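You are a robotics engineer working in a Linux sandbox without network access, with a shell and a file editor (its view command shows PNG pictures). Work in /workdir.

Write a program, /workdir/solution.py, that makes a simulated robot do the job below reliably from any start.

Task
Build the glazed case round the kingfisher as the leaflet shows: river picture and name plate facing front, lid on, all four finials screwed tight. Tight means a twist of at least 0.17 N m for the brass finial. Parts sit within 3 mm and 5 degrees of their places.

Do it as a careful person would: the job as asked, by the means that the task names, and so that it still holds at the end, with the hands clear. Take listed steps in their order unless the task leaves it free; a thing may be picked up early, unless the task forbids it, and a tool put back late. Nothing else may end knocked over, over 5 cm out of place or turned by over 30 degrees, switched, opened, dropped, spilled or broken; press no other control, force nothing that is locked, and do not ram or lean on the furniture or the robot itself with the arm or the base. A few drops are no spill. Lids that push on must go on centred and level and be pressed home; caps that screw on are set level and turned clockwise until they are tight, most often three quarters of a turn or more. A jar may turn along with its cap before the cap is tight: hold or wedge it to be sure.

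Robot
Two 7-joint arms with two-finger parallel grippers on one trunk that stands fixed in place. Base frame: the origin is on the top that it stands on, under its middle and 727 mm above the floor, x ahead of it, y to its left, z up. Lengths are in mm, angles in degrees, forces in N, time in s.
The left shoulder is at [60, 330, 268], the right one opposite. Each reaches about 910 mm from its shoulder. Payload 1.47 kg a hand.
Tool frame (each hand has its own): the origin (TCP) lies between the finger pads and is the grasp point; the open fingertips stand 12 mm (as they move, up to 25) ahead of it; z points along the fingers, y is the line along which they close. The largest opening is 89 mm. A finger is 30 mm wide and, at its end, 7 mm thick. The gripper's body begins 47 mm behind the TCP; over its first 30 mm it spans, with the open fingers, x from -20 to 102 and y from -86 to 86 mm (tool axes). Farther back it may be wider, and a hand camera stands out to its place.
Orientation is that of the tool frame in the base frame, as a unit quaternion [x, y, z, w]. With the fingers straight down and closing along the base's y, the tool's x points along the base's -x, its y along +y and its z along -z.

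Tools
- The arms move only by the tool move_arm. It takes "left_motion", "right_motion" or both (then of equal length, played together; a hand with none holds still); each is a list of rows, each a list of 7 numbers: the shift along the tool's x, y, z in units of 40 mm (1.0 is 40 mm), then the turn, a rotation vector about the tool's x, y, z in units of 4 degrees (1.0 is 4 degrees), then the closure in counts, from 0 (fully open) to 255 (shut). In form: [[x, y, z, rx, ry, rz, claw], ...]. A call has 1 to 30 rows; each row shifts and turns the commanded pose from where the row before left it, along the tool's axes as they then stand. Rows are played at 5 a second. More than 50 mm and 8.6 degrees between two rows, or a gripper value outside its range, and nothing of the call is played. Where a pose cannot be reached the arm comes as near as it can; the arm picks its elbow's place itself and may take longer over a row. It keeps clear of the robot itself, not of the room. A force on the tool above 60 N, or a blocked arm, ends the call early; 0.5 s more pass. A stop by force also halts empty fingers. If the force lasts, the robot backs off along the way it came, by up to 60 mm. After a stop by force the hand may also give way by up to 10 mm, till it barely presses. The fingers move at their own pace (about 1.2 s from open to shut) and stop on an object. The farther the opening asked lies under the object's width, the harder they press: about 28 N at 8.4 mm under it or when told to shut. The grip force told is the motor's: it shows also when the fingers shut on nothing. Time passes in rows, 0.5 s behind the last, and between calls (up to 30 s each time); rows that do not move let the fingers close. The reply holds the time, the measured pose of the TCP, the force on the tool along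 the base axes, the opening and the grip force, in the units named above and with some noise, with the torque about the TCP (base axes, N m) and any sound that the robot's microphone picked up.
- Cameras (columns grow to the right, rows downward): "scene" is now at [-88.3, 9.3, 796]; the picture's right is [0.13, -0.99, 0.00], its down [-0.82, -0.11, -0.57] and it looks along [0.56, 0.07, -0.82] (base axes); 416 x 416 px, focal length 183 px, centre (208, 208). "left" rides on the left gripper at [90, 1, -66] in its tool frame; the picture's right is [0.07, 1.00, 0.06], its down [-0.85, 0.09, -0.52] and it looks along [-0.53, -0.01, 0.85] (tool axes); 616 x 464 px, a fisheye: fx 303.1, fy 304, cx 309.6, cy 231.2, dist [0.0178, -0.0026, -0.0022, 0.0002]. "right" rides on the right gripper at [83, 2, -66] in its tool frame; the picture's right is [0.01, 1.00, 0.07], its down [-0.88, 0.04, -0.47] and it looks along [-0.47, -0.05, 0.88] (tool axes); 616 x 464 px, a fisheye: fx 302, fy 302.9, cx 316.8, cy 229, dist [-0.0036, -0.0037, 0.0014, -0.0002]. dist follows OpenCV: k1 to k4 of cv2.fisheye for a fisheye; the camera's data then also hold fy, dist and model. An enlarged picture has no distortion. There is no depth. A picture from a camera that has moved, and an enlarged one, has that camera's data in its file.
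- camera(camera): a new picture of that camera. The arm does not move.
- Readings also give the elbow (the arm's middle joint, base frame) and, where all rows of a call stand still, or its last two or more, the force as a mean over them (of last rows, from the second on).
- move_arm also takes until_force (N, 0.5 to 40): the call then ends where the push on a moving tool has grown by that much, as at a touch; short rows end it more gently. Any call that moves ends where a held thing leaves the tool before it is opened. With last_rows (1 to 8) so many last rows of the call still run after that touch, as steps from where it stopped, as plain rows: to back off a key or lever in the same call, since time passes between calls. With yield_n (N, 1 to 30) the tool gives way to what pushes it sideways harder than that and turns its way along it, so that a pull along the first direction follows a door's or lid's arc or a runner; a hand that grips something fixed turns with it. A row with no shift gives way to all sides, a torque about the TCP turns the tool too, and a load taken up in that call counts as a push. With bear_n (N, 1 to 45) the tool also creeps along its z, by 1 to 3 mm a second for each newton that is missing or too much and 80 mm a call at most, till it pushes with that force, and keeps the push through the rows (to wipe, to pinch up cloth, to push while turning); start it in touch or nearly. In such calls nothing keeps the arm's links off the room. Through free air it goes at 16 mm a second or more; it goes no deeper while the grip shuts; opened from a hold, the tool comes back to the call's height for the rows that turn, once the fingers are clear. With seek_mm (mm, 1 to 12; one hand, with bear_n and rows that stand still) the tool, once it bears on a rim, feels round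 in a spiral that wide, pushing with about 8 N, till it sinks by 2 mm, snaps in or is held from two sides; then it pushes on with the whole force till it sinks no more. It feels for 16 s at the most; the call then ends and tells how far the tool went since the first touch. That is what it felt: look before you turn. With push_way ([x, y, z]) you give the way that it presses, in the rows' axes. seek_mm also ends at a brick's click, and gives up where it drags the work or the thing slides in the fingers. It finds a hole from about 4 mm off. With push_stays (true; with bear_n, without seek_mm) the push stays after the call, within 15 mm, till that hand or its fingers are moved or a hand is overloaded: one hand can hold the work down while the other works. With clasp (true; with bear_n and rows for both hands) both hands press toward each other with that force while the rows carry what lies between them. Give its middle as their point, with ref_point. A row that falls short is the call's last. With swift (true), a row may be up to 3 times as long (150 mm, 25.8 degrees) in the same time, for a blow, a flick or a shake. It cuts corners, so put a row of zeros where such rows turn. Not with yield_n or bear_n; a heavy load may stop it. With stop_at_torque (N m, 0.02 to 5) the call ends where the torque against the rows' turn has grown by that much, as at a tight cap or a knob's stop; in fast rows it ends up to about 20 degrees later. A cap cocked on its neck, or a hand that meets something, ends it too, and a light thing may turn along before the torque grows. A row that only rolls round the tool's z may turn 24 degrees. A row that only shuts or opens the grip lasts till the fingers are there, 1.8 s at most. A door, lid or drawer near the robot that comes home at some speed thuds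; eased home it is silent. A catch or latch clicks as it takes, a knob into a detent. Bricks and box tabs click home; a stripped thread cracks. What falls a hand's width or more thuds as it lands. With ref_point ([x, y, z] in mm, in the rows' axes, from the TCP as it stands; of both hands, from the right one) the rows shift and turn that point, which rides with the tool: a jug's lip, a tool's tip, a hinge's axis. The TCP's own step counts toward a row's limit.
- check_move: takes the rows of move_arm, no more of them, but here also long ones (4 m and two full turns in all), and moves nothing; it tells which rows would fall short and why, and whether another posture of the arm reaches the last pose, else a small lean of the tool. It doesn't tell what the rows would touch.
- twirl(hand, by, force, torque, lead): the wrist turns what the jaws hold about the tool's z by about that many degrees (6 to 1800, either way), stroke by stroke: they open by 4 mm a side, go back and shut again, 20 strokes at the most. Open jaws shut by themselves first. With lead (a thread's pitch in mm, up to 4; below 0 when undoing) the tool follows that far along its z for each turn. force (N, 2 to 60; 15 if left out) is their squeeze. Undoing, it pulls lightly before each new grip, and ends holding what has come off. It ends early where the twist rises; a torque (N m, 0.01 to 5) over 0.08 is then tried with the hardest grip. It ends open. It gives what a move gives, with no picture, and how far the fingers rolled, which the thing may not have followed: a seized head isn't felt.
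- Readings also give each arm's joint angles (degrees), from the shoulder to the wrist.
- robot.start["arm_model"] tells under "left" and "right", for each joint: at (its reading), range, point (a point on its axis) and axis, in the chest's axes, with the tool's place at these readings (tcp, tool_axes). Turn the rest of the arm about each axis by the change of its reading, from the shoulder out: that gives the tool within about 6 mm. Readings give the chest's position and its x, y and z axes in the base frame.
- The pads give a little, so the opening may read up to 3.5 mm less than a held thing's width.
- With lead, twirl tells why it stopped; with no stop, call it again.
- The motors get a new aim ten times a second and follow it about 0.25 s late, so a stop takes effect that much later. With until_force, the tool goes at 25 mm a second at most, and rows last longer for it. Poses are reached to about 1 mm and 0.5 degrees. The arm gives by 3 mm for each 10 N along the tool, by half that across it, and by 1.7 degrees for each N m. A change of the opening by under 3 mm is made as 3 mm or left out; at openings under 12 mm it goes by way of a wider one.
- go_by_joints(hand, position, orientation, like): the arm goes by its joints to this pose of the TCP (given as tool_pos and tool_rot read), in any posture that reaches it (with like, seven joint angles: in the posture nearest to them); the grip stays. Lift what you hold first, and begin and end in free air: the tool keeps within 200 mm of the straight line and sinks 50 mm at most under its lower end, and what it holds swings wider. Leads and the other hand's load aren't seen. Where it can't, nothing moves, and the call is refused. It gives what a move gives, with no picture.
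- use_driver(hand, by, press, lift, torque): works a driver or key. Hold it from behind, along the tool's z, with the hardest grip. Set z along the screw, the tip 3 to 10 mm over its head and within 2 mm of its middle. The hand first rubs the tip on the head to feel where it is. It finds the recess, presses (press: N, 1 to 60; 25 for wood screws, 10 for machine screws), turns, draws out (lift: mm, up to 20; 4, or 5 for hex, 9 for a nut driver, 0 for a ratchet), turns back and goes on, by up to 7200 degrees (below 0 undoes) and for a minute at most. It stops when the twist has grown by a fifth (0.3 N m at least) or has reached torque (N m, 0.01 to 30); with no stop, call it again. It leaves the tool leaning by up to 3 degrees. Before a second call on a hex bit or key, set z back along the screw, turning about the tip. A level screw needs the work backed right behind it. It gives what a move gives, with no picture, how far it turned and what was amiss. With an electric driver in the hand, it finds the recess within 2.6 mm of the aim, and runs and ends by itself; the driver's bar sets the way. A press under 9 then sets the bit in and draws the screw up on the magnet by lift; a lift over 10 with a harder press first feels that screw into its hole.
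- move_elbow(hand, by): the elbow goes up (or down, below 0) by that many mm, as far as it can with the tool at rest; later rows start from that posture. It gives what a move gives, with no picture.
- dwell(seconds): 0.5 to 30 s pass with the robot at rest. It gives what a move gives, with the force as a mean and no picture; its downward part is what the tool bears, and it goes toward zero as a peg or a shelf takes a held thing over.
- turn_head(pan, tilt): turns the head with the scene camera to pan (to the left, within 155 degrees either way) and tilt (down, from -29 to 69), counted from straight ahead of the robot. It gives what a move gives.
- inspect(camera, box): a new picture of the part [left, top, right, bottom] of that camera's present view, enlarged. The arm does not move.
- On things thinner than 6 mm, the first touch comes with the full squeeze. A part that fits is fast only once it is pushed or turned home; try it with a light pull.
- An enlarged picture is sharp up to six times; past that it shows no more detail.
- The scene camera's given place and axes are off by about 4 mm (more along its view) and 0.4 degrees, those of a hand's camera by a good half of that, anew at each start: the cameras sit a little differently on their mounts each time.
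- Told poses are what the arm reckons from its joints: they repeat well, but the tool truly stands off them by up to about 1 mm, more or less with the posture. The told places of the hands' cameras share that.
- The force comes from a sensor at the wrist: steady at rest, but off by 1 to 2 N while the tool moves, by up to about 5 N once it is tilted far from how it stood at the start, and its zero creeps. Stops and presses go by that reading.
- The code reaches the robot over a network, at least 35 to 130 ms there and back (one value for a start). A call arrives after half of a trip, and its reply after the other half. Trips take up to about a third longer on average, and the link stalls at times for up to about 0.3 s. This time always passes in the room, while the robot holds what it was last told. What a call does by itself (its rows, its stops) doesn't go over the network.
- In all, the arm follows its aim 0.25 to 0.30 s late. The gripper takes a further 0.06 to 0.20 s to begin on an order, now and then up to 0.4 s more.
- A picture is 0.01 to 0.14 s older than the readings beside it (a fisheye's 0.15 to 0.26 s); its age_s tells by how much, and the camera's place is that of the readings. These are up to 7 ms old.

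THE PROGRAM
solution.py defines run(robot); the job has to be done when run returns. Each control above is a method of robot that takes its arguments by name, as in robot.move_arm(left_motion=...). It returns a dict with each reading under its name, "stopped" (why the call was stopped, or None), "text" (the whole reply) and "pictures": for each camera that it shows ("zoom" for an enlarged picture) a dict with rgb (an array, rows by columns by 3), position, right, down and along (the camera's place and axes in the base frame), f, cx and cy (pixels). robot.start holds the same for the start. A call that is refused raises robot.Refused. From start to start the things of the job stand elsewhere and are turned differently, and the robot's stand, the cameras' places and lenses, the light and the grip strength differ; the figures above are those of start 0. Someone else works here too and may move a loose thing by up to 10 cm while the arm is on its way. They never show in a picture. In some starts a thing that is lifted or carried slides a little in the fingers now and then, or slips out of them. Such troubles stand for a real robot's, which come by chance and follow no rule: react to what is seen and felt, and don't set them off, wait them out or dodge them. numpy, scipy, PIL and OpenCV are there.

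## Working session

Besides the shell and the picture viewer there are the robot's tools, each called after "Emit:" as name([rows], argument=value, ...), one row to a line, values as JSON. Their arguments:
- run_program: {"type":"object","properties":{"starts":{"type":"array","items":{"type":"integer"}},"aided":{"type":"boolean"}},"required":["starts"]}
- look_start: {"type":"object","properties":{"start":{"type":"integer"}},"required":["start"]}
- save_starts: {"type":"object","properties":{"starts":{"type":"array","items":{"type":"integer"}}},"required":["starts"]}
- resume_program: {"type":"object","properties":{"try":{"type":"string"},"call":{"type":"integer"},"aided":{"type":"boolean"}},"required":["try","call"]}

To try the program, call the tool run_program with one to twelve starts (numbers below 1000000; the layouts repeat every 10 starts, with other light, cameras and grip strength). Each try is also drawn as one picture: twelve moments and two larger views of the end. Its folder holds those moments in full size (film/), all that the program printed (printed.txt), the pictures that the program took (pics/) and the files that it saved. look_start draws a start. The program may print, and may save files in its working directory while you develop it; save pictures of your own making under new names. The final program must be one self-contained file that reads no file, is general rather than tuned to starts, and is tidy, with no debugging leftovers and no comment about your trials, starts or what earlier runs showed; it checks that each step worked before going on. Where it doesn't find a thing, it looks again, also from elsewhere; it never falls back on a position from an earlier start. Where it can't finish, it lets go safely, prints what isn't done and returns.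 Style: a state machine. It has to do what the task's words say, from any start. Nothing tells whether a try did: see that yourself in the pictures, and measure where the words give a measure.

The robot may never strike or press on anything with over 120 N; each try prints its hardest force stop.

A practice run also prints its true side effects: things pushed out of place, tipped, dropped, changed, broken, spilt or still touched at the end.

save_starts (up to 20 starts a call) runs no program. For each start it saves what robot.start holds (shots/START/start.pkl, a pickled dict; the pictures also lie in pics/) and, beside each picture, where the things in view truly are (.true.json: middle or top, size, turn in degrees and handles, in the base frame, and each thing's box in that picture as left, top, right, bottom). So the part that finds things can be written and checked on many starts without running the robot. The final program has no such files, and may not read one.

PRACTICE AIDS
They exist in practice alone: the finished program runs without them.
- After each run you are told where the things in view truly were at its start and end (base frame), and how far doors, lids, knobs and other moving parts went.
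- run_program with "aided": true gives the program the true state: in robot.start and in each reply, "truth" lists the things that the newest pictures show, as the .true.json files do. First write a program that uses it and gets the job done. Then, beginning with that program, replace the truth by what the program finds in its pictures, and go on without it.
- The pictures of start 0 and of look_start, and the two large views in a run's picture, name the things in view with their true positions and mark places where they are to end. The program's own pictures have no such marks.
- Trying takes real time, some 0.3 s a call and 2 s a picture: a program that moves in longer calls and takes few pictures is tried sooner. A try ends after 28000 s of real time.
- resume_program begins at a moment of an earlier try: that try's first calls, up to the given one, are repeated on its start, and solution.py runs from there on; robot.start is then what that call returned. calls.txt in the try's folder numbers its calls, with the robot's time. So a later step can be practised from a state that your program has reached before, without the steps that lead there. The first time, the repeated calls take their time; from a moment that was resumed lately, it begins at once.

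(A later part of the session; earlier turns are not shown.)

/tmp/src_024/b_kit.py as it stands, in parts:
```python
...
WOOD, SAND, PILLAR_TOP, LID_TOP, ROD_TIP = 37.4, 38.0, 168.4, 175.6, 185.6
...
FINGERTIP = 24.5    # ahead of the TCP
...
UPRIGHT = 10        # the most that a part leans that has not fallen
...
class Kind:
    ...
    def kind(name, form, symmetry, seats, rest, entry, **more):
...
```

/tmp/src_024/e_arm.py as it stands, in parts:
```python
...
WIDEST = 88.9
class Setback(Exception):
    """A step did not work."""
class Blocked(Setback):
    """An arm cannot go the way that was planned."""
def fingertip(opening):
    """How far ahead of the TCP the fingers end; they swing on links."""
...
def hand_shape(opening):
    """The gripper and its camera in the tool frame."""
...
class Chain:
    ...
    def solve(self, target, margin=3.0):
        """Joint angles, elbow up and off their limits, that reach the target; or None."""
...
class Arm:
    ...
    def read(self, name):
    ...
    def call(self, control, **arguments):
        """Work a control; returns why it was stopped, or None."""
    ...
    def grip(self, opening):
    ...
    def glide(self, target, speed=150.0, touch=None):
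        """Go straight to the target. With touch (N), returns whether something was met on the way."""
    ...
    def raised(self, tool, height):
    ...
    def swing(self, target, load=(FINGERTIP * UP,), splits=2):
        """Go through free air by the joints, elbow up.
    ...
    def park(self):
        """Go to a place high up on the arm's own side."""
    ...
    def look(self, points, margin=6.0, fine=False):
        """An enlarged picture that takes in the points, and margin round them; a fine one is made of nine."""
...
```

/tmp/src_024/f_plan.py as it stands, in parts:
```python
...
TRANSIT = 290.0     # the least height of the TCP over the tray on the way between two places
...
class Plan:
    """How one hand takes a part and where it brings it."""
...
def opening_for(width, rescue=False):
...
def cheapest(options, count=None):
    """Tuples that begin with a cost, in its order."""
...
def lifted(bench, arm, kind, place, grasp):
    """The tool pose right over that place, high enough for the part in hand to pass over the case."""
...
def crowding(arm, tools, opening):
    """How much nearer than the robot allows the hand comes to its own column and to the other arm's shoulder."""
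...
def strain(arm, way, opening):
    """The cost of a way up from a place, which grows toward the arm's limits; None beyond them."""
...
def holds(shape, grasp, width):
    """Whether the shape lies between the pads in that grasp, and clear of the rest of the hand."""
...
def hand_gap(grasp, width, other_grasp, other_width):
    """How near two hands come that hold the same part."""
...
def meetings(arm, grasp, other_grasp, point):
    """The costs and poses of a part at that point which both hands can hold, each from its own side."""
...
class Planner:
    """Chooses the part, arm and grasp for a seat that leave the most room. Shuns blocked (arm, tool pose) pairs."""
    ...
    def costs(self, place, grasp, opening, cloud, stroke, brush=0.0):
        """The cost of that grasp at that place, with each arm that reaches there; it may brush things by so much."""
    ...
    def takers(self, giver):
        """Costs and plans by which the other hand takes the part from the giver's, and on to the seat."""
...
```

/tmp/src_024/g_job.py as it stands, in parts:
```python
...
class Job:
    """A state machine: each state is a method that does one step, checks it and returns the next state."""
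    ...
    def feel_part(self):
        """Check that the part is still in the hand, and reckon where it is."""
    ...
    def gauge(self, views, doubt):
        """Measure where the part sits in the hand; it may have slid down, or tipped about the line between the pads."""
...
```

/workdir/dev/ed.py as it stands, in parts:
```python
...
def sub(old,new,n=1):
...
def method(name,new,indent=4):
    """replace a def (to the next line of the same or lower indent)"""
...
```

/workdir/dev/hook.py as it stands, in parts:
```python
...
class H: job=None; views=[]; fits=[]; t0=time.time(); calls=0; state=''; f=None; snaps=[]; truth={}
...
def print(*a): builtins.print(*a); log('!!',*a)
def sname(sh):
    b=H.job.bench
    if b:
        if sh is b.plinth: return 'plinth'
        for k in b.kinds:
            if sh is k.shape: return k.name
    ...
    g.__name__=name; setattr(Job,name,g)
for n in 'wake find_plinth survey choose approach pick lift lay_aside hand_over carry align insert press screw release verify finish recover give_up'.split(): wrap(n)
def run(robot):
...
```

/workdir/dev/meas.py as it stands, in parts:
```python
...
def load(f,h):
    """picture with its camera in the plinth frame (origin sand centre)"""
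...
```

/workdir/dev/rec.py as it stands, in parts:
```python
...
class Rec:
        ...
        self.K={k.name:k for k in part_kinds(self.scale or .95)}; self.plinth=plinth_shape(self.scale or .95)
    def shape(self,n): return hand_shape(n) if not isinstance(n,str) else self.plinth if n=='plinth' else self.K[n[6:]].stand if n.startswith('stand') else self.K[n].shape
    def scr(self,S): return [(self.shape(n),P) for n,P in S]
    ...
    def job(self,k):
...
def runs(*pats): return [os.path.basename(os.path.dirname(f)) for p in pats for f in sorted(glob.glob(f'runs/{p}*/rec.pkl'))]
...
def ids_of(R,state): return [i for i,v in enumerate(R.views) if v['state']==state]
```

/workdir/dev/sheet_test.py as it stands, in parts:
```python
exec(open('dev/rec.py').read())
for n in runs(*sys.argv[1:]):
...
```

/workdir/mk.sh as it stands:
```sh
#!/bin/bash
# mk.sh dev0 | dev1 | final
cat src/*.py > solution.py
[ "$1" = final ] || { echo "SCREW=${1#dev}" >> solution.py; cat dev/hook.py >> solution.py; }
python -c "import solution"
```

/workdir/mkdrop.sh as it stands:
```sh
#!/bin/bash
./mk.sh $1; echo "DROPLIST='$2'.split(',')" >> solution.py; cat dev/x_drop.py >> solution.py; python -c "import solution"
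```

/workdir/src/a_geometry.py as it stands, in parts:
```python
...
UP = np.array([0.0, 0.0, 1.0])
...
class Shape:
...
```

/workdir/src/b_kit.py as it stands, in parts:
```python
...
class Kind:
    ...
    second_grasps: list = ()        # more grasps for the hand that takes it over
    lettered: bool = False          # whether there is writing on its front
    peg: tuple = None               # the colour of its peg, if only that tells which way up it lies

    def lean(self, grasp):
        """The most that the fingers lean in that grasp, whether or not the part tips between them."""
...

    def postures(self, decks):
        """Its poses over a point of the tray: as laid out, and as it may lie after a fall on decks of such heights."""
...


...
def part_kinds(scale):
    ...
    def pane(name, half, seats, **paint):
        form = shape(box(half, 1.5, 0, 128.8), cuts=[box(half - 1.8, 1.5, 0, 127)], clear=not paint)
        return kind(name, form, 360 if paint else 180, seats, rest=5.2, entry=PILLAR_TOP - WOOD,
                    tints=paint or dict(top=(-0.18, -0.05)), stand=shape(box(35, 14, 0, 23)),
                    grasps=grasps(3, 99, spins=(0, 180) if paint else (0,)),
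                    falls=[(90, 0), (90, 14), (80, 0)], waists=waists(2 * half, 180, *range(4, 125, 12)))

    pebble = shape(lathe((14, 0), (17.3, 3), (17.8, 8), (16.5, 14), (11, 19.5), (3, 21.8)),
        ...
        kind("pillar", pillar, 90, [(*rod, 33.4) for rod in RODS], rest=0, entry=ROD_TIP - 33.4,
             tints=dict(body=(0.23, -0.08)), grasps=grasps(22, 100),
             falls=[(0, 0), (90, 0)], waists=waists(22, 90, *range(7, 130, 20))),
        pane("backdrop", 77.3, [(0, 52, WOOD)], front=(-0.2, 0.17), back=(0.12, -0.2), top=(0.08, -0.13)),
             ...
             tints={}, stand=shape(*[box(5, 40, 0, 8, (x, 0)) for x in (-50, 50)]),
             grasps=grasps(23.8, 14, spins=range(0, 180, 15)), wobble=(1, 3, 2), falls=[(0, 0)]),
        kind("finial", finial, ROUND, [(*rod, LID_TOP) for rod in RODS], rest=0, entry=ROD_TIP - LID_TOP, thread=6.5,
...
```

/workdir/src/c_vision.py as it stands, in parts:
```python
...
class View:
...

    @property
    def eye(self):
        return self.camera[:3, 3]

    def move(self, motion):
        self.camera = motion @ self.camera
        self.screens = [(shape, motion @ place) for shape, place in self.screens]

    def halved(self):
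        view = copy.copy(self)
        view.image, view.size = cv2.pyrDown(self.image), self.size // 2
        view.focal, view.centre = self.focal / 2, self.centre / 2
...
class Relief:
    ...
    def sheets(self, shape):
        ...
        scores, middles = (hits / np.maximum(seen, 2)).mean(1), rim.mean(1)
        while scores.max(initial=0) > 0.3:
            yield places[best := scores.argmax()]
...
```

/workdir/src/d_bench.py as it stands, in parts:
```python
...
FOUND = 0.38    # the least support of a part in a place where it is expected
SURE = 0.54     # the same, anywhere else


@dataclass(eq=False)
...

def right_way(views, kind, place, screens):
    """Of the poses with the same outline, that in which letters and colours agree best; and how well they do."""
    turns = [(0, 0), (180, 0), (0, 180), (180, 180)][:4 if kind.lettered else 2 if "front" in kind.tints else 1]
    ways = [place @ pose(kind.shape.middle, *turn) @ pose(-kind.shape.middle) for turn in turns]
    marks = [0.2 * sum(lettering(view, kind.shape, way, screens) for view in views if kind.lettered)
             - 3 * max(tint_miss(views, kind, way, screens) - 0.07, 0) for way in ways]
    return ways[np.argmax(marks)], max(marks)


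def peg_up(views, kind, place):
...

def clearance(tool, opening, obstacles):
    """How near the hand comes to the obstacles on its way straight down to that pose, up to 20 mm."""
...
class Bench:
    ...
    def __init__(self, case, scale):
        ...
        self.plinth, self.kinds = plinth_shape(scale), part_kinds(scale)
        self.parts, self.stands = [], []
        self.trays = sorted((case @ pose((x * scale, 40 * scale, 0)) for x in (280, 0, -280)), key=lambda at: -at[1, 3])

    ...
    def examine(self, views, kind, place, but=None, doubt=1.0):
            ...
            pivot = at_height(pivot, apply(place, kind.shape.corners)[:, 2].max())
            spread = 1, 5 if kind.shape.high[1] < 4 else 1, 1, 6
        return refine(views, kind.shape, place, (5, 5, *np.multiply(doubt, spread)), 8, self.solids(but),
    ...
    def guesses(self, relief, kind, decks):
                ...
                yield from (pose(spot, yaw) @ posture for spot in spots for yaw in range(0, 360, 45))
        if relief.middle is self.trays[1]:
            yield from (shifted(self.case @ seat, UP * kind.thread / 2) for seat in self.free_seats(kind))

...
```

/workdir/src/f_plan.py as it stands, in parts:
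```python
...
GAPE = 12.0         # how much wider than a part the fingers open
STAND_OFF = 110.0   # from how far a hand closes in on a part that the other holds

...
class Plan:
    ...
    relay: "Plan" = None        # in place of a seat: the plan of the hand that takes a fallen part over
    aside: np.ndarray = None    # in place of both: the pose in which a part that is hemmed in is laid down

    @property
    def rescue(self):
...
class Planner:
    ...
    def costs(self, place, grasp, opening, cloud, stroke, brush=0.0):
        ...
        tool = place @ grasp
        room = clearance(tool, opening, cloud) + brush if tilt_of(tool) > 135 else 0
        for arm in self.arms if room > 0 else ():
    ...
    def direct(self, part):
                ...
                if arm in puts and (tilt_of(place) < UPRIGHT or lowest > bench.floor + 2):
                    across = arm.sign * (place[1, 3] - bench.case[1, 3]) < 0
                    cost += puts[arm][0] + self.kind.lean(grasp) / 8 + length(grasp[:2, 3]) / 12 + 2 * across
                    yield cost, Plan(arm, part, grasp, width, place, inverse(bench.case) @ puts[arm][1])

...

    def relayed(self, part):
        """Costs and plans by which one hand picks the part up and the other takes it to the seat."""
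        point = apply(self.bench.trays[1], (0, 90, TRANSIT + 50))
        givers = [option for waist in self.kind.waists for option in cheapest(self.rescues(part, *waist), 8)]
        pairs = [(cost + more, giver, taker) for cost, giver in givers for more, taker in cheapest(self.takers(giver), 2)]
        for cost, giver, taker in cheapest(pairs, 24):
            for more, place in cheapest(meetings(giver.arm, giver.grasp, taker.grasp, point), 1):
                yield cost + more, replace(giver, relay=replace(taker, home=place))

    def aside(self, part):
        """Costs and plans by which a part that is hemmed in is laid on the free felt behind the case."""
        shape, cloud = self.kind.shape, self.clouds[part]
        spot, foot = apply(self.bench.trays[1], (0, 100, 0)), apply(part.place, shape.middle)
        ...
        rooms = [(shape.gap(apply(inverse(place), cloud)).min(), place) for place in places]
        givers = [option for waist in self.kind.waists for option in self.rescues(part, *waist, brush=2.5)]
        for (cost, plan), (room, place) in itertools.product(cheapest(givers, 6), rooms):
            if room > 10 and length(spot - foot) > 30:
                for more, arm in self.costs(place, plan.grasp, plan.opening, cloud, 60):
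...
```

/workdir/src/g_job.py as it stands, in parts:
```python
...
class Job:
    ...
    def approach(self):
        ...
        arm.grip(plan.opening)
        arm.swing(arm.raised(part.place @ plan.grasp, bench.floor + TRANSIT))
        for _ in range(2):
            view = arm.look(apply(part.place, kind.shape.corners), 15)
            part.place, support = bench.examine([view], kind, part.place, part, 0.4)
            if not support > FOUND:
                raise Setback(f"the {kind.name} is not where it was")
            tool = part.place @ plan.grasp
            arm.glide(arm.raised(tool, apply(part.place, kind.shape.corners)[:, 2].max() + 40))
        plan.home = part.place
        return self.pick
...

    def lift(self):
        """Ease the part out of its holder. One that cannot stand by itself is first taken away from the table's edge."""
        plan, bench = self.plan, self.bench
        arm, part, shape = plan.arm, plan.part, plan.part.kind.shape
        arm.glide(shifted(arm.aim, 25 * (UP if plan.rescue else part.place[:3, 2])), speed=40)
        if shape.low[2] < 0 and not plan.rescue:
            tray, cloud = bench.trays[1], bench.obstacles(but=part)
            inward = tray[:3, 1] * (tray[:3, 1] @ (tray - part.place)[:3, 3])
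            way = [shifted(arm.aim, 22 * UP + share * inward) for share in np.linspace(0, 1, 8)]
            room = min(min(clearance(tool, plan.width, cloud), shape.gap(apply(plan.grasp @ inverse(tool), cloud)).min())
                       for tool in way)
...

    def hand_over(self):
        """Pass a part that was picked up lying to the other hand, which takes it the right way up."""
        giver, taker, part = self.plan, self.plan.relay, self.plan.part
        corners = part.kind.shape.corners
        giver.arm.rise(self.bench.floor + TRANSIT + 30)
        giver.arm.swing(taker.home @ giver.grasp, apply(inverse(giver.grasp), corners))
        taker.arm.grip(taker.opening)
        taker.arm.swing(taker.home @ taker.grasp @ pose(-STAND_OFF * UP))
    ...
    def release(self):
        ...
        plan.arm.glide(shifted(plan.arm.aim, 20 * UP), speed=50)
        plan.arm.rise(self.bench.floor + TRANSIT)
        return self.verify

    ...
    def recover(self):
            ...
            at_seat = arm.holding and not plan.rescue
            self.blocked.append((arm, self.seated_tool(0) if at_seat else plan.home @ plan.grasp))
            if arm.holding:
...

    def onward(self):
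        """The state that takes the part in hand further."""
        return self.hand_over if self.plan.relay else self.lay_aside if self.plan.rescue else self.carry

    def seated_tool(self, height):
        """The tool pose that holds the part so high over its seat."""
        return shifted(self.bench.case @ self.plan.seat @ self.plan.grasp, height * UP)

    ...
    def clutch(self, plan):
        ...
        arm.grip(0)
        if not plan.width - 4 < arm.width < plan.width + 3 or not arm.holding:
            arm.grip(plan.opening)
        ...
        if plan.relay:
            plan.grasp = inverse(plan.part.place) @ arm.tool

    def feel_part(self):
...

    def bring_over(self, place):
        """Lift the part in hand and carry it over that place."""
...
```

View /tmp/o.png

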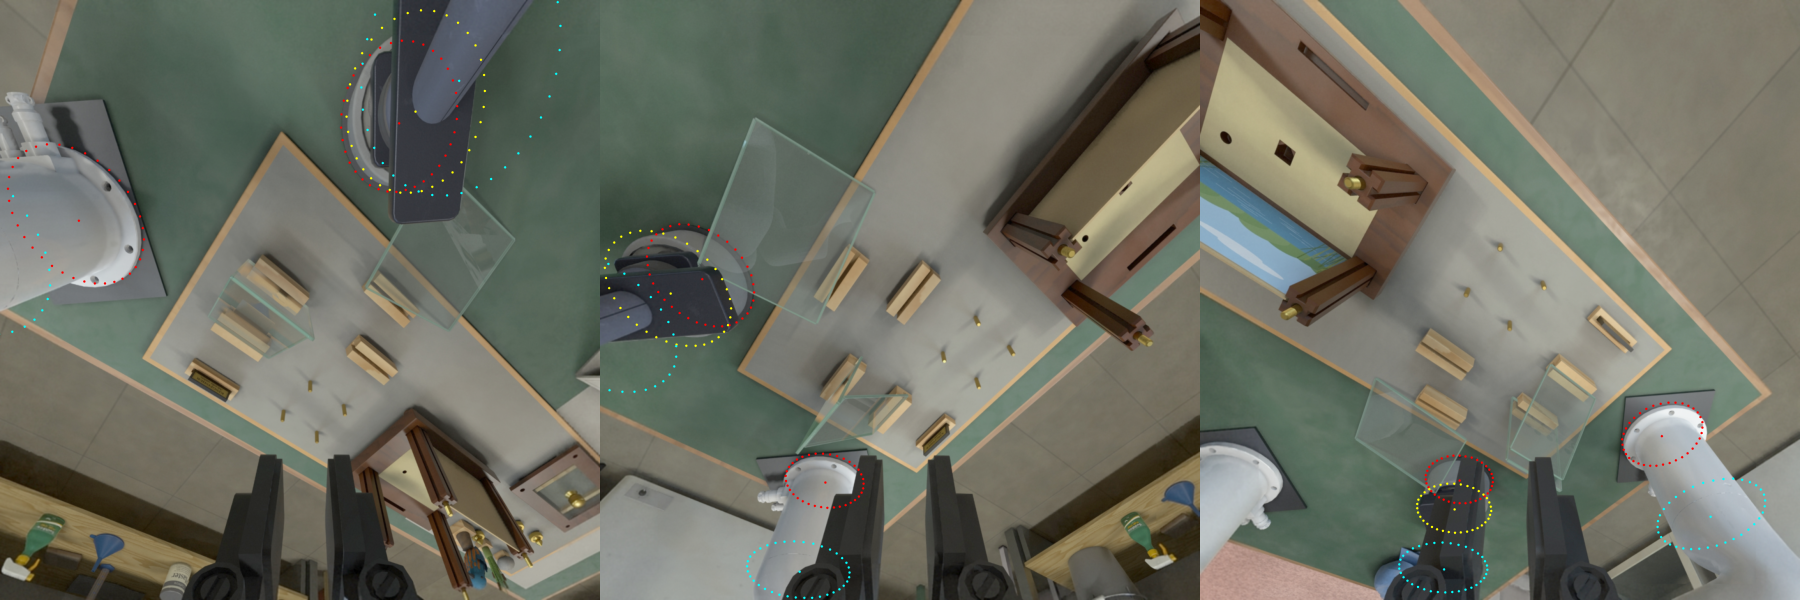

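```bash
cd /workdir && python - <<'E'
exec(open('dev/ed.py').read())
# ---- kit
sub('''    lettered: bool = False          # whether there is writing on its front
''','''    sheet: bool = False             # whether it is a thin rectangle, which may come to rest in any way
    reversible: bool = False        # whether it is the same upside down
    lettered: bool = False          # whether there is writing on its front
''')
sub('''    def postures(self, decks):''','''    def turned(self, yaw, pitch):
        """A turn about its middle."""
        return pose(self.shape.middle, yaw, pitch) @ pose(-self.shape.middle)

    def postures(self, decks):''')
sub('''        return kind(name, form, 360 if paint else 180, seats, rest=5.2, entry=PILLAR_TOP - WOOD,
                    tints=paint or dict(top=(-0.18, -0.05)), stand=shape(box(35, 14, 0, 23)),
                    grasps=grasps(3, 99, spins=(0, 180) if paint else (0,)),
                    falls=[(90, 0), (90, 14), (80, 0)], waists=waists(2 * half, 180, *range(4, 125, 12)))
''','''        spins = (0, 180) if paint else (0,)
        return kind(name, form, 360 if paint else 180, seats, rest=5.2, entry=PILLAR_TOP - WOOD,
                    tints=paint or dict(top=(-0.18, -0.05)), sheet=True, reversible=not paint,
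                    stand=shape(box(35, 14, 0, 23)), grasps=grasps(3, 99, 24, spins),
                    waists=waists(2 * half, 180, *range(4, 125, 12)),
                    second_grasps=grasps(3, 99, 24, spins, (-36, 36) if paint else ()))
''')
sub('''             tints=dict(body=(0.23, -0.08)), grasps=grasps(22, 100),
''','''             tints=dict(body=(0.23, -0.08)), reversible=True, stand=shape(box(2, 2, 0, 23)), grasps=grasps(22, 100),
''')
sub("wobble=(1, 3, 2), falls=[(0, 0)]),","wobble=(1, 3, 2), falls=[(0, 0), (12, 0), (12, 90)]),")
# ---- bench
sub("while scores.max(initial=0) > 0.3:","while scores.max(initial=0) > 0.72:")
sub('''    turns = [(0, 0), (180, 0), (0, 180), (180, 180)][:4 if kind.lettered else 2 if "front" in kind.tints else 1]
    ways = [place @ pose(kind.shape.middle, *turn) @ pose(-kind.shape.middle) for turn in turns]
''','''    turns = itertools.product((0, 180) if "back" in kind.tints else [0], (0, 180) if kind.lettered else [0])
    ways = [place @ kind.turned(*turn) for turn in turns]
''')
sub('''        self.parts, self.stands = [], []
''','''        self.parts, self.stands = [], [(MAST, pose())]
''')
sub('''SURE = 0.54     # the same, anywhere else
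''','''SURE = 0.54     # the same, anywhere else
MAST = Shape([lathe((52, 0), (52, 45)), box(62, 24, 45, 110), lathe((20, 110), (20, 300))])     # of the robot's head
''')
sub('''        if relief.middle is self.trays[1]:
            yield from (shifted''','''        if kind.sheet and decks:
            for guess in itertools.islice(relief.sheets(kind.shape), 8):
                ways = sorted((guess, guess @ kind.turned(0, 180)), key=tilt_of)
                yield from ways[:1] if kind.reversible else ways
        if relief.middle is self.trays[1]:
            yield from (shifted''')
method('clearance','''
def way_out(tool):
    """The steepest direction in which the fingers slide off a thing between them."""
    return unit(UP - tool[:3, 1] * tool[2, 1])


def clearance(tool, opening, obstacles):
    """How near the hand comes to the obstacles on its way down to that pose, up to 20 mm."""
    hand = hand_shape(round(opening))
    points = obstacles[length(obstacles[:, :2] - apply(tool, -80 * UP)[:2]) < 170]
    points = np.vstack([points - way_out(tool) * lift for lift in (0, 25, 50)])
    points = points[points[:, 2] > apply(tool, hand.corners)[:, 2].min() - 1.5]
    return hand.gap(apply(inverse(tool), points)).min(initial=20.0)
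''',0)
# ---- plan
sub('''STAND_OFF = 110.0 ''','''BITE = 14.0         # how far the fingers reach over the rim of a fallen pane
STAND_OFF = 110.0 ''')
sub('''    @property
    def rescue(self):''','''    cant: float = 0.0           # how much steeper than a fallen pane the fingers come in; it yields as it is lifted

    @property
    def rescue(self):''')
sub('''is laid down

    cant''','''is laid down
    cant''')
sub('''    @property
    def opening(self):
        return opening_for(self.width, self.rescue)
''','''    @property
    def opening(self):
        cos, sin, _ = direction(abs(self.cant))
        return opening_for(self.width / cos + BITE * sin, self.rescue)

    @property
    def canted(self):
        """The turn from the grasp to the pose in which the fingers shut."""
        hinge = (FINGERTIP - BITE / 2) * UP
        return pose(hinge, roll=self.cant) @ pose(-hinge)
''')
sub("room = clearance(tool, opening, cloud) + brush if tilt_of(tool) > 135 else 0","room = clearance(tool, opening, cloud) + brush if tilt_of(tool) > 128 else 0")
method('rescues','''
    def clasps(self, part, waist, width, step, brush):
        """Costs and plans by which a hand takes a lying part from above, round that waist."""
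        shape, hand, waist = self.kind.shape, hand_shape(round(width)), part.place @ waist
        ground, cloud = apply(part.place, shape.corners)[:, 2].min(), self.clouds[part]
        cloud, depth = cloud[cloud[:, 2] > ground + 3], min(shape.high[1] + 2, 7)
        for turn, lean in itertools.product(range(0, 360, step), range(-36, 37, 9)):
            across = waist[:3, :3] @ direction(turn)
            if abs(across[2]) < np.sin(np.radians(min(step / 2, 35))):
                tool = frame_of(waist[:3, 3], across, unit(across * across[2] - UP))
                tool = tool @ pose(pitch=lean) @ pose(UP * (depth - fingertip(width)))
                tool = shifted(tool, UP * max(ground - 1 - apply(tool, hand.corners)[:, 2].min(), 0))
                plan = Plan(None, part, inverse(part.place) @ tool, width, part.place)
                if holds(shape, plan.grasp, width):
                    for cost, arm in self.costs(part.place, plan.grasp, plan.opening, cloud, 60, brush):
                        yield cost + abs(lean) / 6, replace(plan, arm=arm)

    def pinches(self, part, point, brush):
        """Costs and plans by which a hand takes a fallen pane by its faces, at that point of its rim."""
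        shape = self.kind.shape
        inward = unit(np.isclose(point, shape.low) - 1.0 * np.isclose(point, shape.high))
        for side, cant in itertools.product((-1, 1), range(-48, 49, 12)):
            grasp = frame_of(point + (BITE - FINGERTIP) * inward, (0, side, 0), inward)
            plan = Plan(None, part, grasp, 2 * shape.high[1], part.place, cant=cant)
            hand = apply(part.place @ grasp @ plan.canted, hand_shape(round(plan.opening)).corners)
            if hand[:, 2].min() > self.bench.floor + 1:
                for cost, arm in self.costs(part.place, grasp @ plan.canted, plan.opening, self.clouds[part], 60, brush):
                    yield cost + abs(cant) / 12 + length(np.cross(point - shape.middle, inward)) / 20, replace(plan, arm=arm)

    def rescues(self, part, brush=0.0):
        """Costs and plans by which a hand picks up a fallen part: the best few for each way to hold it."""
        ways = [self.clasps(part, *waist, brush) for waist in self.kind.waists if waist[1] < WIDEST - 2]
        ways += [self.pinches(part, point, brush) for point in rim_of(self.kind.shape, 4) if self.kind.sheet]
        return [option for way in ways for option in cheapest(way, 8)]
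''')
method('relayed','''
    def relayed(self, part):
        """Costs and plans by which one hand picks the part up and the other takes it to the seat."""
        point, flip = apply(self.bench.trays[1], (0, 90, TRANSIT + 50)), self.kind.turned(0, 180)
        givers = self.rescues(part)
        givers += [(cost, replace(plan, home=plan.home @ flip, grasp=flip @ plan.grasp))
                   for cost, plan in givers if self.kind.reversible]
        pairs = [(cost + more, giver, taker) for cost, giver in givers for more, taker in cheapest(self.takers(giver), 2)]
        for cost, giver, taker in cheapest(pairs, 24):
            for more, place in cheapest(meetings(giver.arm, giver.grasp, taker.grasp, point), 1):
                yield cost + more, replace(giver, relay=replace(taker, home=place))
''')
sub('''        givers = [option for waist in self.kind.waists for option in self.rescues(part, *waist, brush=2.5)]
        for (cost, plan), (room, place) in itertools.product(cheapest(givers, 6), rooms):
''','''        givers = [(cost, plan) for cost, plan in self.rescues(part, brush=2.5) if not plan.cant]
        for (cost, plan), (room, place) in itertools.product(cheapest(givers, 6), rooms):
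''')
# ---- job
sub('''        arm.swing(arm.raised(part.place @ plan.grasp, bench.floor + TRANSIT))
        for _ in range(2):
            view = arm.look(apply(part.place, kind.shape.corners), 15)
            part.place, support = bench.examine([view], kind, part.place, part, 0.4)
            if not support > FOUND:
                raise Setback(f"the {kind.name} is not where it was")
            tool = part.place @ plan.grasp
            arm.glide(arm.raised(tool, apply(part.place, kind.shape.corners)[:, 2].max() + 40))
''','''        arm.swing(arm.raised(self.poised_tool(), bench.floor + TRANSIT))
        for near in (False, True):
            view = arm.look(apply(part.place, kind.shape.corners), 15)
            part.place, support = bench.examine([view], kind, part.place, part, 0.4)
            if support < FOUND or near and np.isnan(support):
                raise Setback(f"the {kind.name} is not where it was")
            tool = self.poised_tool()
            arm.glide(arm.raised(tool, tool[2, 3]))
''')
sub('''        tool = part.place @ plan.grasp
        if arm.glide(tool, touch=6):''','''        tool = part.place @ plan.grasp @ plan.canted
        if arm.glide(tool, touch=6):''')
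sub('''    def seated_tool(self, height):''','''    def poised_tool(self):
        """The tool pose a little over the part from which the hand goes straight in for it."""
        plan, part = self.plan, self.plan.part
        tool = part.place @ plan.grasp @ plan.canted
        rise = apply(part.place, part.kind.shape.corners)[:, 2].max() + 40 - tool[2, 3]
        return shifted(tool, way_out(tool) * rise / way_out(tool)[2])

    def seated_tool(self, height):''')
sub("if not plan.width - 4 < arm.width < plan.width + 3 or not arm.holding:","if not plan.width - 4 < arm.width < (plan.opening - 2 if plan.cant else plan.width + 3) or not arm.holding:")
sub("plan.grasp = inverse(plan.part.place) @ arm.tool\n","plan.grasp = inverse(plan.part.place) @ arm.tool @ inverse(plan.canted)\n")
sub("self.seated_tool(0) if at_seat else plan.home @ plan.grasp))","self.seated_tool(0) if at_seat else plan.home @ plan.grasp @ plan.canted))")
sub('''    b=H.job.bench
    if b:
''','''    b=H.job.bench
    if sh is MAST: return 'mast'
    if b:
''')
s=open('dev/rec.py').read().replace("self.plinth if n=='plinth' else","MAST if n=='mast' else self.plinth if n=='plinth' else"); open('dev/rec.py','w').write(s)
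E
cat > dev/pinch_test.py <<'E'
exec(open('dev/rec.py').read())
for n in runs(*sys.argv[1:]):
    R=Rec(n)
    for nm,P in pickle.load(open(f'/tmp/sheets_{n}.pkl','rb')):
        J=R.job(len(R.snaps)-1); B=J.bench; K=R.K[nm]; B.parts=[p for p in B.parts if p.kind.name=='pillar']; B.stands.append((MAST,pose()))
        B.stands+=[(R.K['pillar'].stand,P0) for m,P0,_ in R.snaps[0]['parts'] if m=='pillar']
        if tilt_of(P)>100: P=P@K.turned(0,180)
        if tilt_of(P)<6: continue
        p=Part(K,P); B.parts.append(p); t0=time.time(); z=apply(P,K.shape.corners)[:,2]-B.floor
        print(n[9:],nm,'t%.0f z %.0f..%.0f'%(tilt_of(P),z.min(),z.max()),end=' '); PL=Planner(B,J.arms,K,K.seats[0],[])
        try:
            q=PL.plan(); tip=apply(q.grasp,fingertip(q.width)*UP); T=q.home@q.grasp@q.canted
            print(q.arm.side,'lean %.0f w %.0f cant %d'%(180-tilt_of(T),q.width,q.cant),tip.round(),'room %.1f'%clearance(T,q.opening,PL.clouds[p]),'crowd %.0f'%crowding(q.arm,[T],q.opening),'RELAY gap %.1f'%hand_gap(q.grasp,q.width,q.relay.grasp,q.relay.width) if q.relay else 'ASIDE' if q.rescue else 'DIRECT','%.0fs'%(time.time()-t0),flush=True)
        except Setback as e: print('FAIL',len(PL.rescues(p)),flush=True)
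E
(timeout 570 python dev/pinch_test.py 024_start7 025_start4 > /tmp/r1.txt 2>&1 & timeout 570 python dev/pinch_test.py 025_start5 025_start6 > /tmp/r2.txt 2>&1; wait); cat /tmp/r1.txt /tmp/r2.txt
```

```text
7 wide pane t16 z -1..153 right lean 16 w 3 cant 0 [ 0.  0. 92.] room 20.0 crowd 0 DIRECT 0s
40 backdrop t92 z -2..30 left lean 32 w 3 cant 48 [-58.   0.  90.] room 20.0 crowd 0 RELAY gap 43.4 4s
40 wide pane t87 z 7..41 left lean 33 w 3 cant 48 [-62.   0. 110.] room 13.9 crowd 0 RELAY gap 30.0 5s
40 narrow pane t90 z -4..3 right lean 27 w 83 cant 0 [-0.  3. 59.] room 20.0 crowd 0 RELAY gap 16.3 7s
40 narrow pane t89 z -10..1 right lean 18 w 83 cant 0 [ 0. -1. 16.] room 9.2 crowd 0 RELAY gap 58.7 9s
41 wide pane t89 z 23..29 right lean 41 w 3 cant -48 [ 0.  0. 14.] room 5.6 crowd 0 RELAY gap 81.5 6s
41 narrow pane t78 z -7..25 left lean 1 w 85 cant 0 [-0.  3. 40.] room 18.1 crowd 0 RELAY gap 38.8 7s
41 narrow pane t96 z -3..94 right lean 39 w 3 cant 0 [-33.   0.  10.] room 20.0 crowd 0 RELAY gap 76.9 5s
43 backdrop t40 z 20..116 right lean 40 w 3 cant 0 [ 0.  0. 95.] room 20.0 crowd 0 DIRECT 0s
43 narrow pane t88 z 23..29 left lean 0 w 85 cant 0 [-0. -3. 16.] room 20.0 crowd 0 RELAY gap 29.5 9s
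49 backdrop t69 z -8..40 right lean 47 w 3 cant 48 [-58.   0.  90.] room 18.8 crowd 0 RELAY gap 43.3 8s
49 wide pane t90 z 0..144 right lean 0 w 3 cant 0 [-58.   0.  60.] room 16.4 crowd 0 RELAY gap 47.3 6s
49 narrow pane t90 z 21..26 right lean 1 w 82 cant 0 [-0. -2.  4.] room 3.3 crowd 0 RELAY gap 71.7 6s
57 wide pane t86 z -8..5 FAIL 0
57 narrow pane t90 z -1..3 left lean 0 w 82 cant 0 [-0. -3. 38.] room 20.0 crowd 0 RELAY gap 39.2 6s
57 narrow pane t90 z 22..25 left lean 0 w 82 cant 0 [ 0. -2.  4.] room 20.0 crowd 0 RELAY gap 32.4 8s
58 wide pane t90 z -0..142 left lean 0 w 3 cant 0 [-58.   0.  59.] room 20.0 crowd 0 RELAY gap 46.6 5s
58 narrow pane t90 z 21..26 right lean 1 w 82 cant 0 [-0.  3.  4.] room 20.0 crowd 0 RELAY gap 32.6 10s
58 narrow pane t90 z -0..30 right lean 45 w 3 cant 48 [-20.   0.  14.] room 1.5 crowd 0 RELAY gap 78.0 4s
61 backdrop t87 z -9..3 FAIL 0
61 wide pane t75 z -2..36 left lean 43 w 3 cant -48 [60.  0. 92.] room 16.6 crowd 0 RELAY gap 45.2 4s
61 narrow pane t90 z -8..-5 right lean 27 w 85 cant 0 [ 0.  3. 28.] room 20.0 crowd 0 RELAY gap 46.3 8s
61 narrow pane t90 z 23..26 left lean 0 w 85 cant 0 [-0.  3. 16.] room 12.2 crowd 0 RELAY gap 27.5 10s
65 wide pane t87 z -6..55 left lean 50 w 3 cant 24 [ 62.   0. 110.] room 20.0 crowd 0 RELAY gap 29.8 3s
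65 narrow pane t43 z 20..109 right lean 48 w 3 cant 0 [-5.  0. 97.] room 9.2 crowd 0 DIRECT 0s
```

```bash
cd /workdir && python - <<'E'
exec(open('dev/ed.py').read())
method('right_way','''
def right_way(views, kind, place, screens):
    """Of the poses with the same outline, that in which letters and colours agree best; and how well they do."""
    turns = itertools.product((0, 180) if "back" in kind.tints else [0], repeat=2)
    ways = [place @ kind.turned(*turn) for turn in turns]
    marks = [0.2 * sum(lettering(view, kind.shape, way, screens) for view in views if kind.lettered)
             - 3 * max(tint_miss(views, kind, way, screens) - 0.07, 0) - 0.1 * (tilt_of(way) > 165) for way in ways]
    return ways[np.argmax(marks)], max(marks)
''',0)
sub('''            for guess in itertools.islice(relief.sheets(kind.shape), 8):
                ways = sorted((guess, guess @ kind.turned(0, 180)), key=tilt_of)
                yield from ways[:1] if kind.reversible else ways
''','''            for guess in itertools.islice(relief.sheets(kind.shape), 8):
                yield min(guess, guess @ kind.turned(0, 180), key=tilt_of)
''')
method('meetings','''
def meetings(bench, arm, grasp, other_grasp):
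    """The costs and poses of a part high over the tray's back in which both hands reach it, each from its side."""
    point, frame = apply(bench.trays[1], (0, 90, TRANSIT + 50)), pose()
    frame[:3, :3] = Rotation.align_vectors([(1, 0, 0)], [(grasp - other_grasp)[:3, 2]])[0].as_matrix()
    for heading, roll in itertools.product((60, 90, 120), range(0, 360, 30)):
        place = pose(point, -arm.sign * heading, 0, roll) @ frame @ pose(-(grasp + other_grasp)[:3, 3] / 2)
        tools = place @ grasp, place @ other_grasp, place @ other_grasp @ pose(-STAND_OFF * UP)
        if max(tool[2, 2] for tool in tools) < 0.15:
            joints = [owner.chain.solve(tool, 15) for owner, tool in zip((arm, arm.other, arm.other), tools)]
            if all(angles is not None and abs(angles[5]) > 15 for angles in joints):
                yield np.sum(np.abs(joints)[:, [4, 6]] / (90, 150)) + sum(tool[2, 2] for tool in tools), place


def way_inland(bench, plan):
    """The tool poses that take a part, just lifted near the table's edge, away from that; none if it is boxed in."""
    arm, shape, tray, cloud = plan.arm, plan.part.kind.shape, bench.trays[1], bench.obstacles(but=plan.part)
    depth = -apply(inverse(tray), plan.home[:3, 3])[1]
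    for share, slant in itertools.product((1, 0.7) if depth > 80 else (), (0, -0.5 * arm.sign)):
        way = [shifted(arm.aim, 22 * UP + tray[:3, :2] @ (slant, 1) * run) for run in np.linspace(0, share * depth, 8)]
        room = min(min(clearance(tool, plan.width, cloud), shape.gap(apply(plan.grasp @ inverse(tool), cloud)).min())
                   for tool in way)
        if room > 8 and strain(arm, way, plan.width) is not None and not crowding(arm, way, plan.width):
            return way[0], way[-1]
    return ()
''',0)
method('relayed','''
    def relays(self, givers):
        """The likeliest of the givers' costs and plans, each with the plan of the hand that takes the part over."""
        flip = self.kind.turned(0, 180)
        flipped = [(cost, replace(plan, home=plan.home @ flip, grasp=flip @ plan.grasp)) for cost, plan in givers]
        pairs = [(cost + more, giver, taker) for cost, giver in givers + flipped * self.kind.reversible
                 for more, taker in cheapest(self.takers(giver), 2)]
        for cost, giver, taker in cheapest(pairs, 24):
            for more, place in cheapest(meetings(self.bench, giver.arm, giver.grasp, taker.grasp), 1):
                yield cost + more, replace(giver, relay=replace(taker, home=place))

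    def relayed(self, part):
        """Costs and plans by which one hand picks the part up and the other takes it to the seat."""
        return self.relays(self.rescues(part))
''')
sub('''                    across = arm.sign * (place[1, 3] - bench.case[1, 3]) < 0
                    cost += puts[arm][0] + self.kind.lean(grasp) / 8 + length(grasp[:2, 3]) / 12 + 2 * across
''','''                    x, y, _ = apply(inverse(bench.case), place[:3, 3])
                    cost += puts[arm][0] + self.kind.lean(grasp) / 8 + length(grasp[:2, 3]) / 12 - y / 30
                    cost += 2 * (arm.sign * x * bench.case[1, 0] < 0)
''')
method('lift','''
    def lift(self):
        """Ease the part out of its holder, and take it away from the table's edge."""
        plan, arm = self.plan, self.plan.arm
        upright = tilt_of(plan.home) < UPRIGHT
        arm.glide(shifted(arm.aim, 25 * (plan.home[:3, 2] if upright else UP)), speed=40)
        for tool in way_inland(self.bench, plan) if upright else ():
            arm.glide(tool)
        return self.onward()
''')
sub('''    def hand_over(self):
        """Pass a part that was picked up lying to the other hand, which takes it the right way up."""
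        giver, taker, part = self.plan, self.plan.relay, self.plan.part
        corners = part.kind.shape.corners
        giver.arm.rise(self.bench.floor + TRANSIT + 30)
        giver.arm.swing(taker.home @ giver.grasp, apply(inverse(giver.grasp), corners))
''','''    def present(self):
        """Show the front of a flat part that was picked up lying to the other hand, to see which way up it is."""
        plan, bench = self.plan, self.bench
        arm, part, kind = plan.arm, plan.part, plan.part.kind
        looks = [pose(kind.shape.middle, 0, spin, -90) @ pose(pitch=slant) @ pose((-30, 0, -170))
                 for spin in range(0, 360, 90) for slant in (0, 40)]
        shows = [(cost, place, look) for look in looks for cost, place in meetings(bench, arm, plan.grasp, look)]
        for _, place, look in cheapest(shows, 1):
            self.hold_up(place)
            arm.other.swing(place @ look)
            self.feel_part()
            views = [owner.look(apply(part.place, kind.shape.corners), 25) for owner in self.arms]
            self.gauge(views, 1.5)
            turn = inverse(part.place) @ right_way(views, kind, part.place, ())[0]
            plan.home, plan.grasp = plan.home @ turn, inverse(turn) @ plan.grasp
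        planner = Planner(bench, self.arms, kind, plan.relay.seat, self.blocked)
        for _, self.plan in cheapest(planner.relays([(0, plan)]), 1):
            return self.hand_over
        raise Blocked(f"the other hand cannot take the {kind.name} over")

    def hand_over(self):
        """Pass a part that was picked up lying to the other hand, which takes it the right way up."""
        giver, taker, part = self.plan, self.plan.relay, self.plan.part
        corners = part.kind.shape.corners
        self.hold_up(taker.home)
''')
method('onward','''
    def onward(self):
        """The state that takes the part in hand further."""
        if self.plan.relay:
            return self.present if self.plan.part.kind.flat else self.hand_over
        return self.lay_aside if self.plan.rescue else self.carry
''')
sub('''    def bring_over(self, place):''','''    def hold_up(self, place):
        """Lift the part in hand and bring it into that pose in free air."""
        plan = self.plan
        plan.arm.other.park()
        plan.arm.rise(self.bench.floor + TRANSIT)
        plan.arm.swing(place @ plan.grasp, apply(inverse(plan.grasp), plan.part.kind.shape.corners))

    def bring_over(self, place):''')
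sub("plan.arm.rise(self.bench.floor + TRANSIT)\n        plan.arm.swing(place","plan.arm.rise(self.bench.floor + TRANSIT + 50)\n        plan.arm.swing(place")
sub('''    def lean(self, grasp):''','''    @property
    def flat(self):
        return self.shape.high[1] < 4

    def lean(self, grasp):''')
sub("5 if kind.shape.high[1] < 4 else 1","5 if kind.flat else 1")
sub("lift lay_aside hand_over","lift lay_aside present hand_over")
E
cat > /tmp/a.py <<'E'
exec(open('dev/rec.py').read())
for n in runs('025_start40','025_start43','025_start49','025_start61'):
    R=Rec(n); ids=ids_of(R,'survey')[-12:]; V=[R.view(i) for i in ids]; K=R.K['backdrop']
    for nm,P in pickle.load(open(f'/tmp/sheets_{n}.pkl','rb')):
        if nm=='backdrop':
          for vs in(V[4:8],V[8:]): print(n,[('%.2f'%tint_miss(vs,K,P@K.turned(*t),[]),'front up' if (P@K.turned(*t))[2,1]<0 else 'down') for t in itertools.product((0,180),repeat=2)])
for n in runs('024','025'):
    R=Rec(n); V=[R.view(i) for i in ids_of(R,'survey')[4:8]]; B=R.job(0).bench
    for p in B.parts:
        if 'back' in p.kind.tints:
            W,m=right_way(V,p.kind,p.place@p.kind.turned(0,180),B.solids(p)); print(n[9:],p.kind.name[:4],'%.0f %.2f'%(length(turn_between(W,p.place)),m),end='; ')
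E
python /tmp/a.py
```

```text
025_start40 [('0.04', 'front up'), ('0.06', 'front up'), ('0.27', 'down'), ('0.17', 'down')]
025_start40 [('0.04', 'front up'), ('0.06', 'front up'), ('0.28', 'down'), ('0.20', 'down')]
025_start43 [('0.07', 'front up'), ('0.03', 'front up'), ('0.28', 'down'), ('0.17', 'down')]
025_start43 [('0.07', 'front up'), ('0.03', 'front up'), ('0.26', 'down'), ('0.18', 'down')]
025_start49 [('0.06', 'front up'), ('0.05', 'front up'), ('0.27', 'down'), ('0.14', 'down')]
025_start49 [('0.06', 'front up'), ('0.06', 'front up'), ('0.27', 'down'), ('0.15', 'down')]
025_start61 [('0.06', 'front up'), ('0.05', 'front up'), ('0.15', 'down'), ('0.28', 'down')]
025_start61 [('0.07', 'front up'), ('0.05', 'front up'), ('0.18', 'down'), ('0.28', 'down')]
46 back 0 0.00; 46 name 0 0.19; 63 back 0 0.00; 63 name 0 0.19; 65 back 0 0.00; 65 name 0 0.18; 7 back 0 0.00; 7 name 0 0.16; 40 back 0 0.00; 40 name 0 0.19; 41 back 0 0.00; 41 name 0 0.18; 43 back 0 0.00; 43 name 0 0.19; 49 back 0 0.00; 49 name 0 0.17; 57 back 0 0.00; 57 name 0 0.19; 58 back 0 0.00; 58 name 0 0.18; 61 back 0 0.00; 61 name 0 0.18; 65 back 0 0.00; 65 name 0 0.18; 
```

```bash
cd /workdir && python - <<'E'
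exec(open('dev/ed.py').read())
method('lettering','''
def front_mark(view, kind, place, screens):
    """How plainly the front shows the right way up, from -1 to 1: letters high up, or a sky lighter than the river."""
    shape, heights = kind.shape, (0.68, 0.72, 0.76) if kind.lettered else (0.2, 0.8)
    points = apply(place, [[shape.high * (x, -1, z) for x in np.linspace(-0.7, 0.7, 60)] for z in heights])
    facing = -unit(apply(inverse(place), view.eye) - shape.middle)[1]
    shown = np.all([view.shows(row, screens) for row in points], axis=0)
    if facing < 0.2 or shown.sum() < 20:
        return 0.0
    levels = sample(view.image, view.project(points[:, shown])).mean(2) + 0.01
    line = levels.mean(0)
    ripple = np.abs(line[4:] - 2 * line[2:-2] + line[:-4]) / (1.6 * view.grain)
    return facing * np.log2(np.clip(np.median(ripple if kind.lettered else (levels[1] / levels[0]) ** 3), 0.5, 2))
''',0)
method('right_way','''
def right_way(views, kind, place, screens):
    """Of the poses with the same outline, that in which the front and the colours agree best; and how well they do."""
    sided = "back" in kind.tints
    ways = [place @ kind.turned(*turn) for turn in itertools.product((0, 180) if sided else [0], repeat=2)]
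    marks = [0.2 * min(sum(front_mark(view, kind, way, screens) for view in views if sided), 1.5)
             - 3 * max(tint_miss(views, kind, way, screens) - 0.07, 0) - 0.1 * (tilt_of(way) > 165) * sided
             for way in ways]
    return ways[np.argmax(marks)], max(marks)
''',0)
E
cat > /tmp/a.py <<'E'
exec(open('dev/rec.py').read())
ims=[]
for n in runs('025_start40','025_start43','025_start49','025_start61'):
    R=Rec(n); ids=ids_of(R,'survey')[-12:]; V=[R.view(i) for i in ids]; K=R.K['backdrop']
    for nm,P in pickle.load(open(f'/tmp/sheets_{n}.pkl','rb')):
        if nm=='backdrop': print(n,[np.round([front_mark(v,K,P@K.turned(0,t),[]) for v in V[4:8]],2) for t in(0,180)])
for n in runs('024','025'):
    R=Rec(n); V=[R.view(i) for i in ids_of(R,'survey')[4:8]]; B=R.job(0).bench
    for p in B.parts:
        if 'back' in p.kind.tints:
            W,m=right_way(V,p.kind,p.place@p.kind.turned(0,180),B.solids(p)); print(n[9:],p.kind.name[:4],'%.0f %.2f'%(length(turn_between(W,p.place)),m),end='; ')
E
python /tmp/a.py; cat > dev/x_drop.py <<'E'

# ---- deliberate drops
DROPS=collections.Counter(DROPLIST); Job.SETBACKS=3
_carry=Job.carry; _give=Job.give_up
def carry(J):
    p=J.plan; a=p.arm; k=p.part.kind
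    rng=np.random.default_rng(int(abs(a.aim[0,3])*1000))
    if DROPS[k.name]>0 and (len(J.bench.free_seats(k))<=DROPS[k.name] or rng.random()<.4):
        DROPS[k.name]-=1; T=lifted(J.bench,a,k,J.bench.case@p.seat,p.grasp); u=rng.uniform(.25,1.15)
        a.rise(a.aim[2,3]+min(u,1)*(T[2,3]-a.aim[2,3]))
        if u>1: a.glide(shifted(a.aim,(T-a.aim)[:3,3]*(u-1)*2.4))
        a.grip(p.width+5); a.call('dwell',seconds=1.5); raise Setback('DROP %s %.2f #%d'%(k.name,u,H.calls))
    return _carry(J)
def give_up(J):
    b=J.bench; k=next(k for k in b.kinds if b.free_seats(k)); r=_give(J)
    if k.name in('pillar','lid'): return r
    k.seats.pop([s is b.free_seats(k)[0] for s in k.seats].index(True)); J.setbacks.clear(); J.plan=None; DROPS[k.name]=0
    for a in J.arms: a.grip(40)
    return J.choose
Bench.missing=lambda s,k: max(0,len(k.seats)-sum(p.kind is k for p in s.parts))
Job.carry=carry; Job.give_up=give_up
E
./mkdrop.sh dev0 "backdrop,wide pane,narrow pane,finial,finial"; cat dev/plan_test.py
```

```text
025_start40 [array([0.89, 0.92, 0.67, 0.63]), array([-0.89, -0.92, -0.67, -0.63])]
025_start43 [array([-0.85, -0.95, -0.54, -0.47]), array([0.85, 0.95, 0.54, 0.47])]
025_start49 [array([0.95, 0.63, 0.45, 0.69]), array([-0.95, -0.63, -0.45, -0.69])]
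025_start61 [array([-0.67, -0.71, -0.95, -0.87]), array([0.67, 0.71, 0.95, 0.87])]
46 back 0 0.18; 46 name 0 0.19; 63 back 0 0.17; 63 name 0 0.19; 65 back 0 0.17; 65 name 0 0.18; 7 back 0 0.17; 7 name 0 0.16; 40 back 0 0.28; 40 name 0 0.19; 41 back 0 0.23; 41 name 0 0.18; 43 back 0 0.17; 43 name 0 0.19; 49 back 0 0.27; 49 name 0 0.17; 57 back 0 0.17; 57 name 0 0.19; 58 back 0 0.16; 58 name 0 0.18; 61 back 0 0.24; 61 name 0 0.18; 65 back 0 0.17; 65 name 0 0.18; exec(open('dev/data.py').read())
st0=pickle.load(open(glob.glob('shots/*/start.pkl')[0],'rb'))
J=Job(type('R',(),dict(start=st0)))
for st,rec,s,P0,K,V,ALL in sets():
    B=Bench(P0,s); KK={k.name:k for k in B.kinds}
    for k,P in ALL:
        if k.name in KK:
            B.parts.append(Part(KK[k.name],P))
            if k.stand: B.stands.append((KK[k.name].stand,pose((*P[:2,3],B.floor),heading_of(P0[:,0]))))
    o=[];t0=time.time()
    for k in B.kinds:
        for seat in k.seats:
            if not B.loose(k): continue
            try: p=plan_part(B,J.arms,B.loose(k),seat,[])
            except Setback as e: o.append('FAIL '+k.name); continue
            a=p.arm; T=lifted(B,a,k,B.case@p.seat,p.grasp); J.readings.update({a.side+'_tool_pos':T[:3,3],a.side+'_tool_rot':Rotation.from_matrix(T[:3,:3]).as_quat(),a.side+'_joint angles':a.chain.solve(T),a.side+'_width':k.width}); p.part.place=T@inverse(p.grasp)
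            w=plan_watch(a.other,p.part,at_height(p.part.place,225)[:3,3],B.case@p.seat@p.grasp)
            o.append('%s %s%.0f %.0f/%.0f%s'%(k.name[:3],p.arm.side[0],180-tilt_of(p.grasp),*[clearance(P@p.grasp,p.opening,B.obstacles(p.part)) for P in(p.home,B.case@p.seat)],' j%.0f,%.0f'%(a.chain.solve(p.home@p.grasp)[3],a.chain.solve(shifted(B.case@p.seat@p.grasp,UP*(k.entry+20)))[3])+(' NOWATCH' if w is None else '')+(' CROWD%.0f'%crowding(a,[p.home@p.grasp],p.opening) if crowding(a,[p.home@p.grasp],p.opening) else '')))
            p.part.seat=p.seat; p.part.place=B.case@p.seat
    print(st,'%.0fs'%(time.time()-t0),', '.join(o))
```

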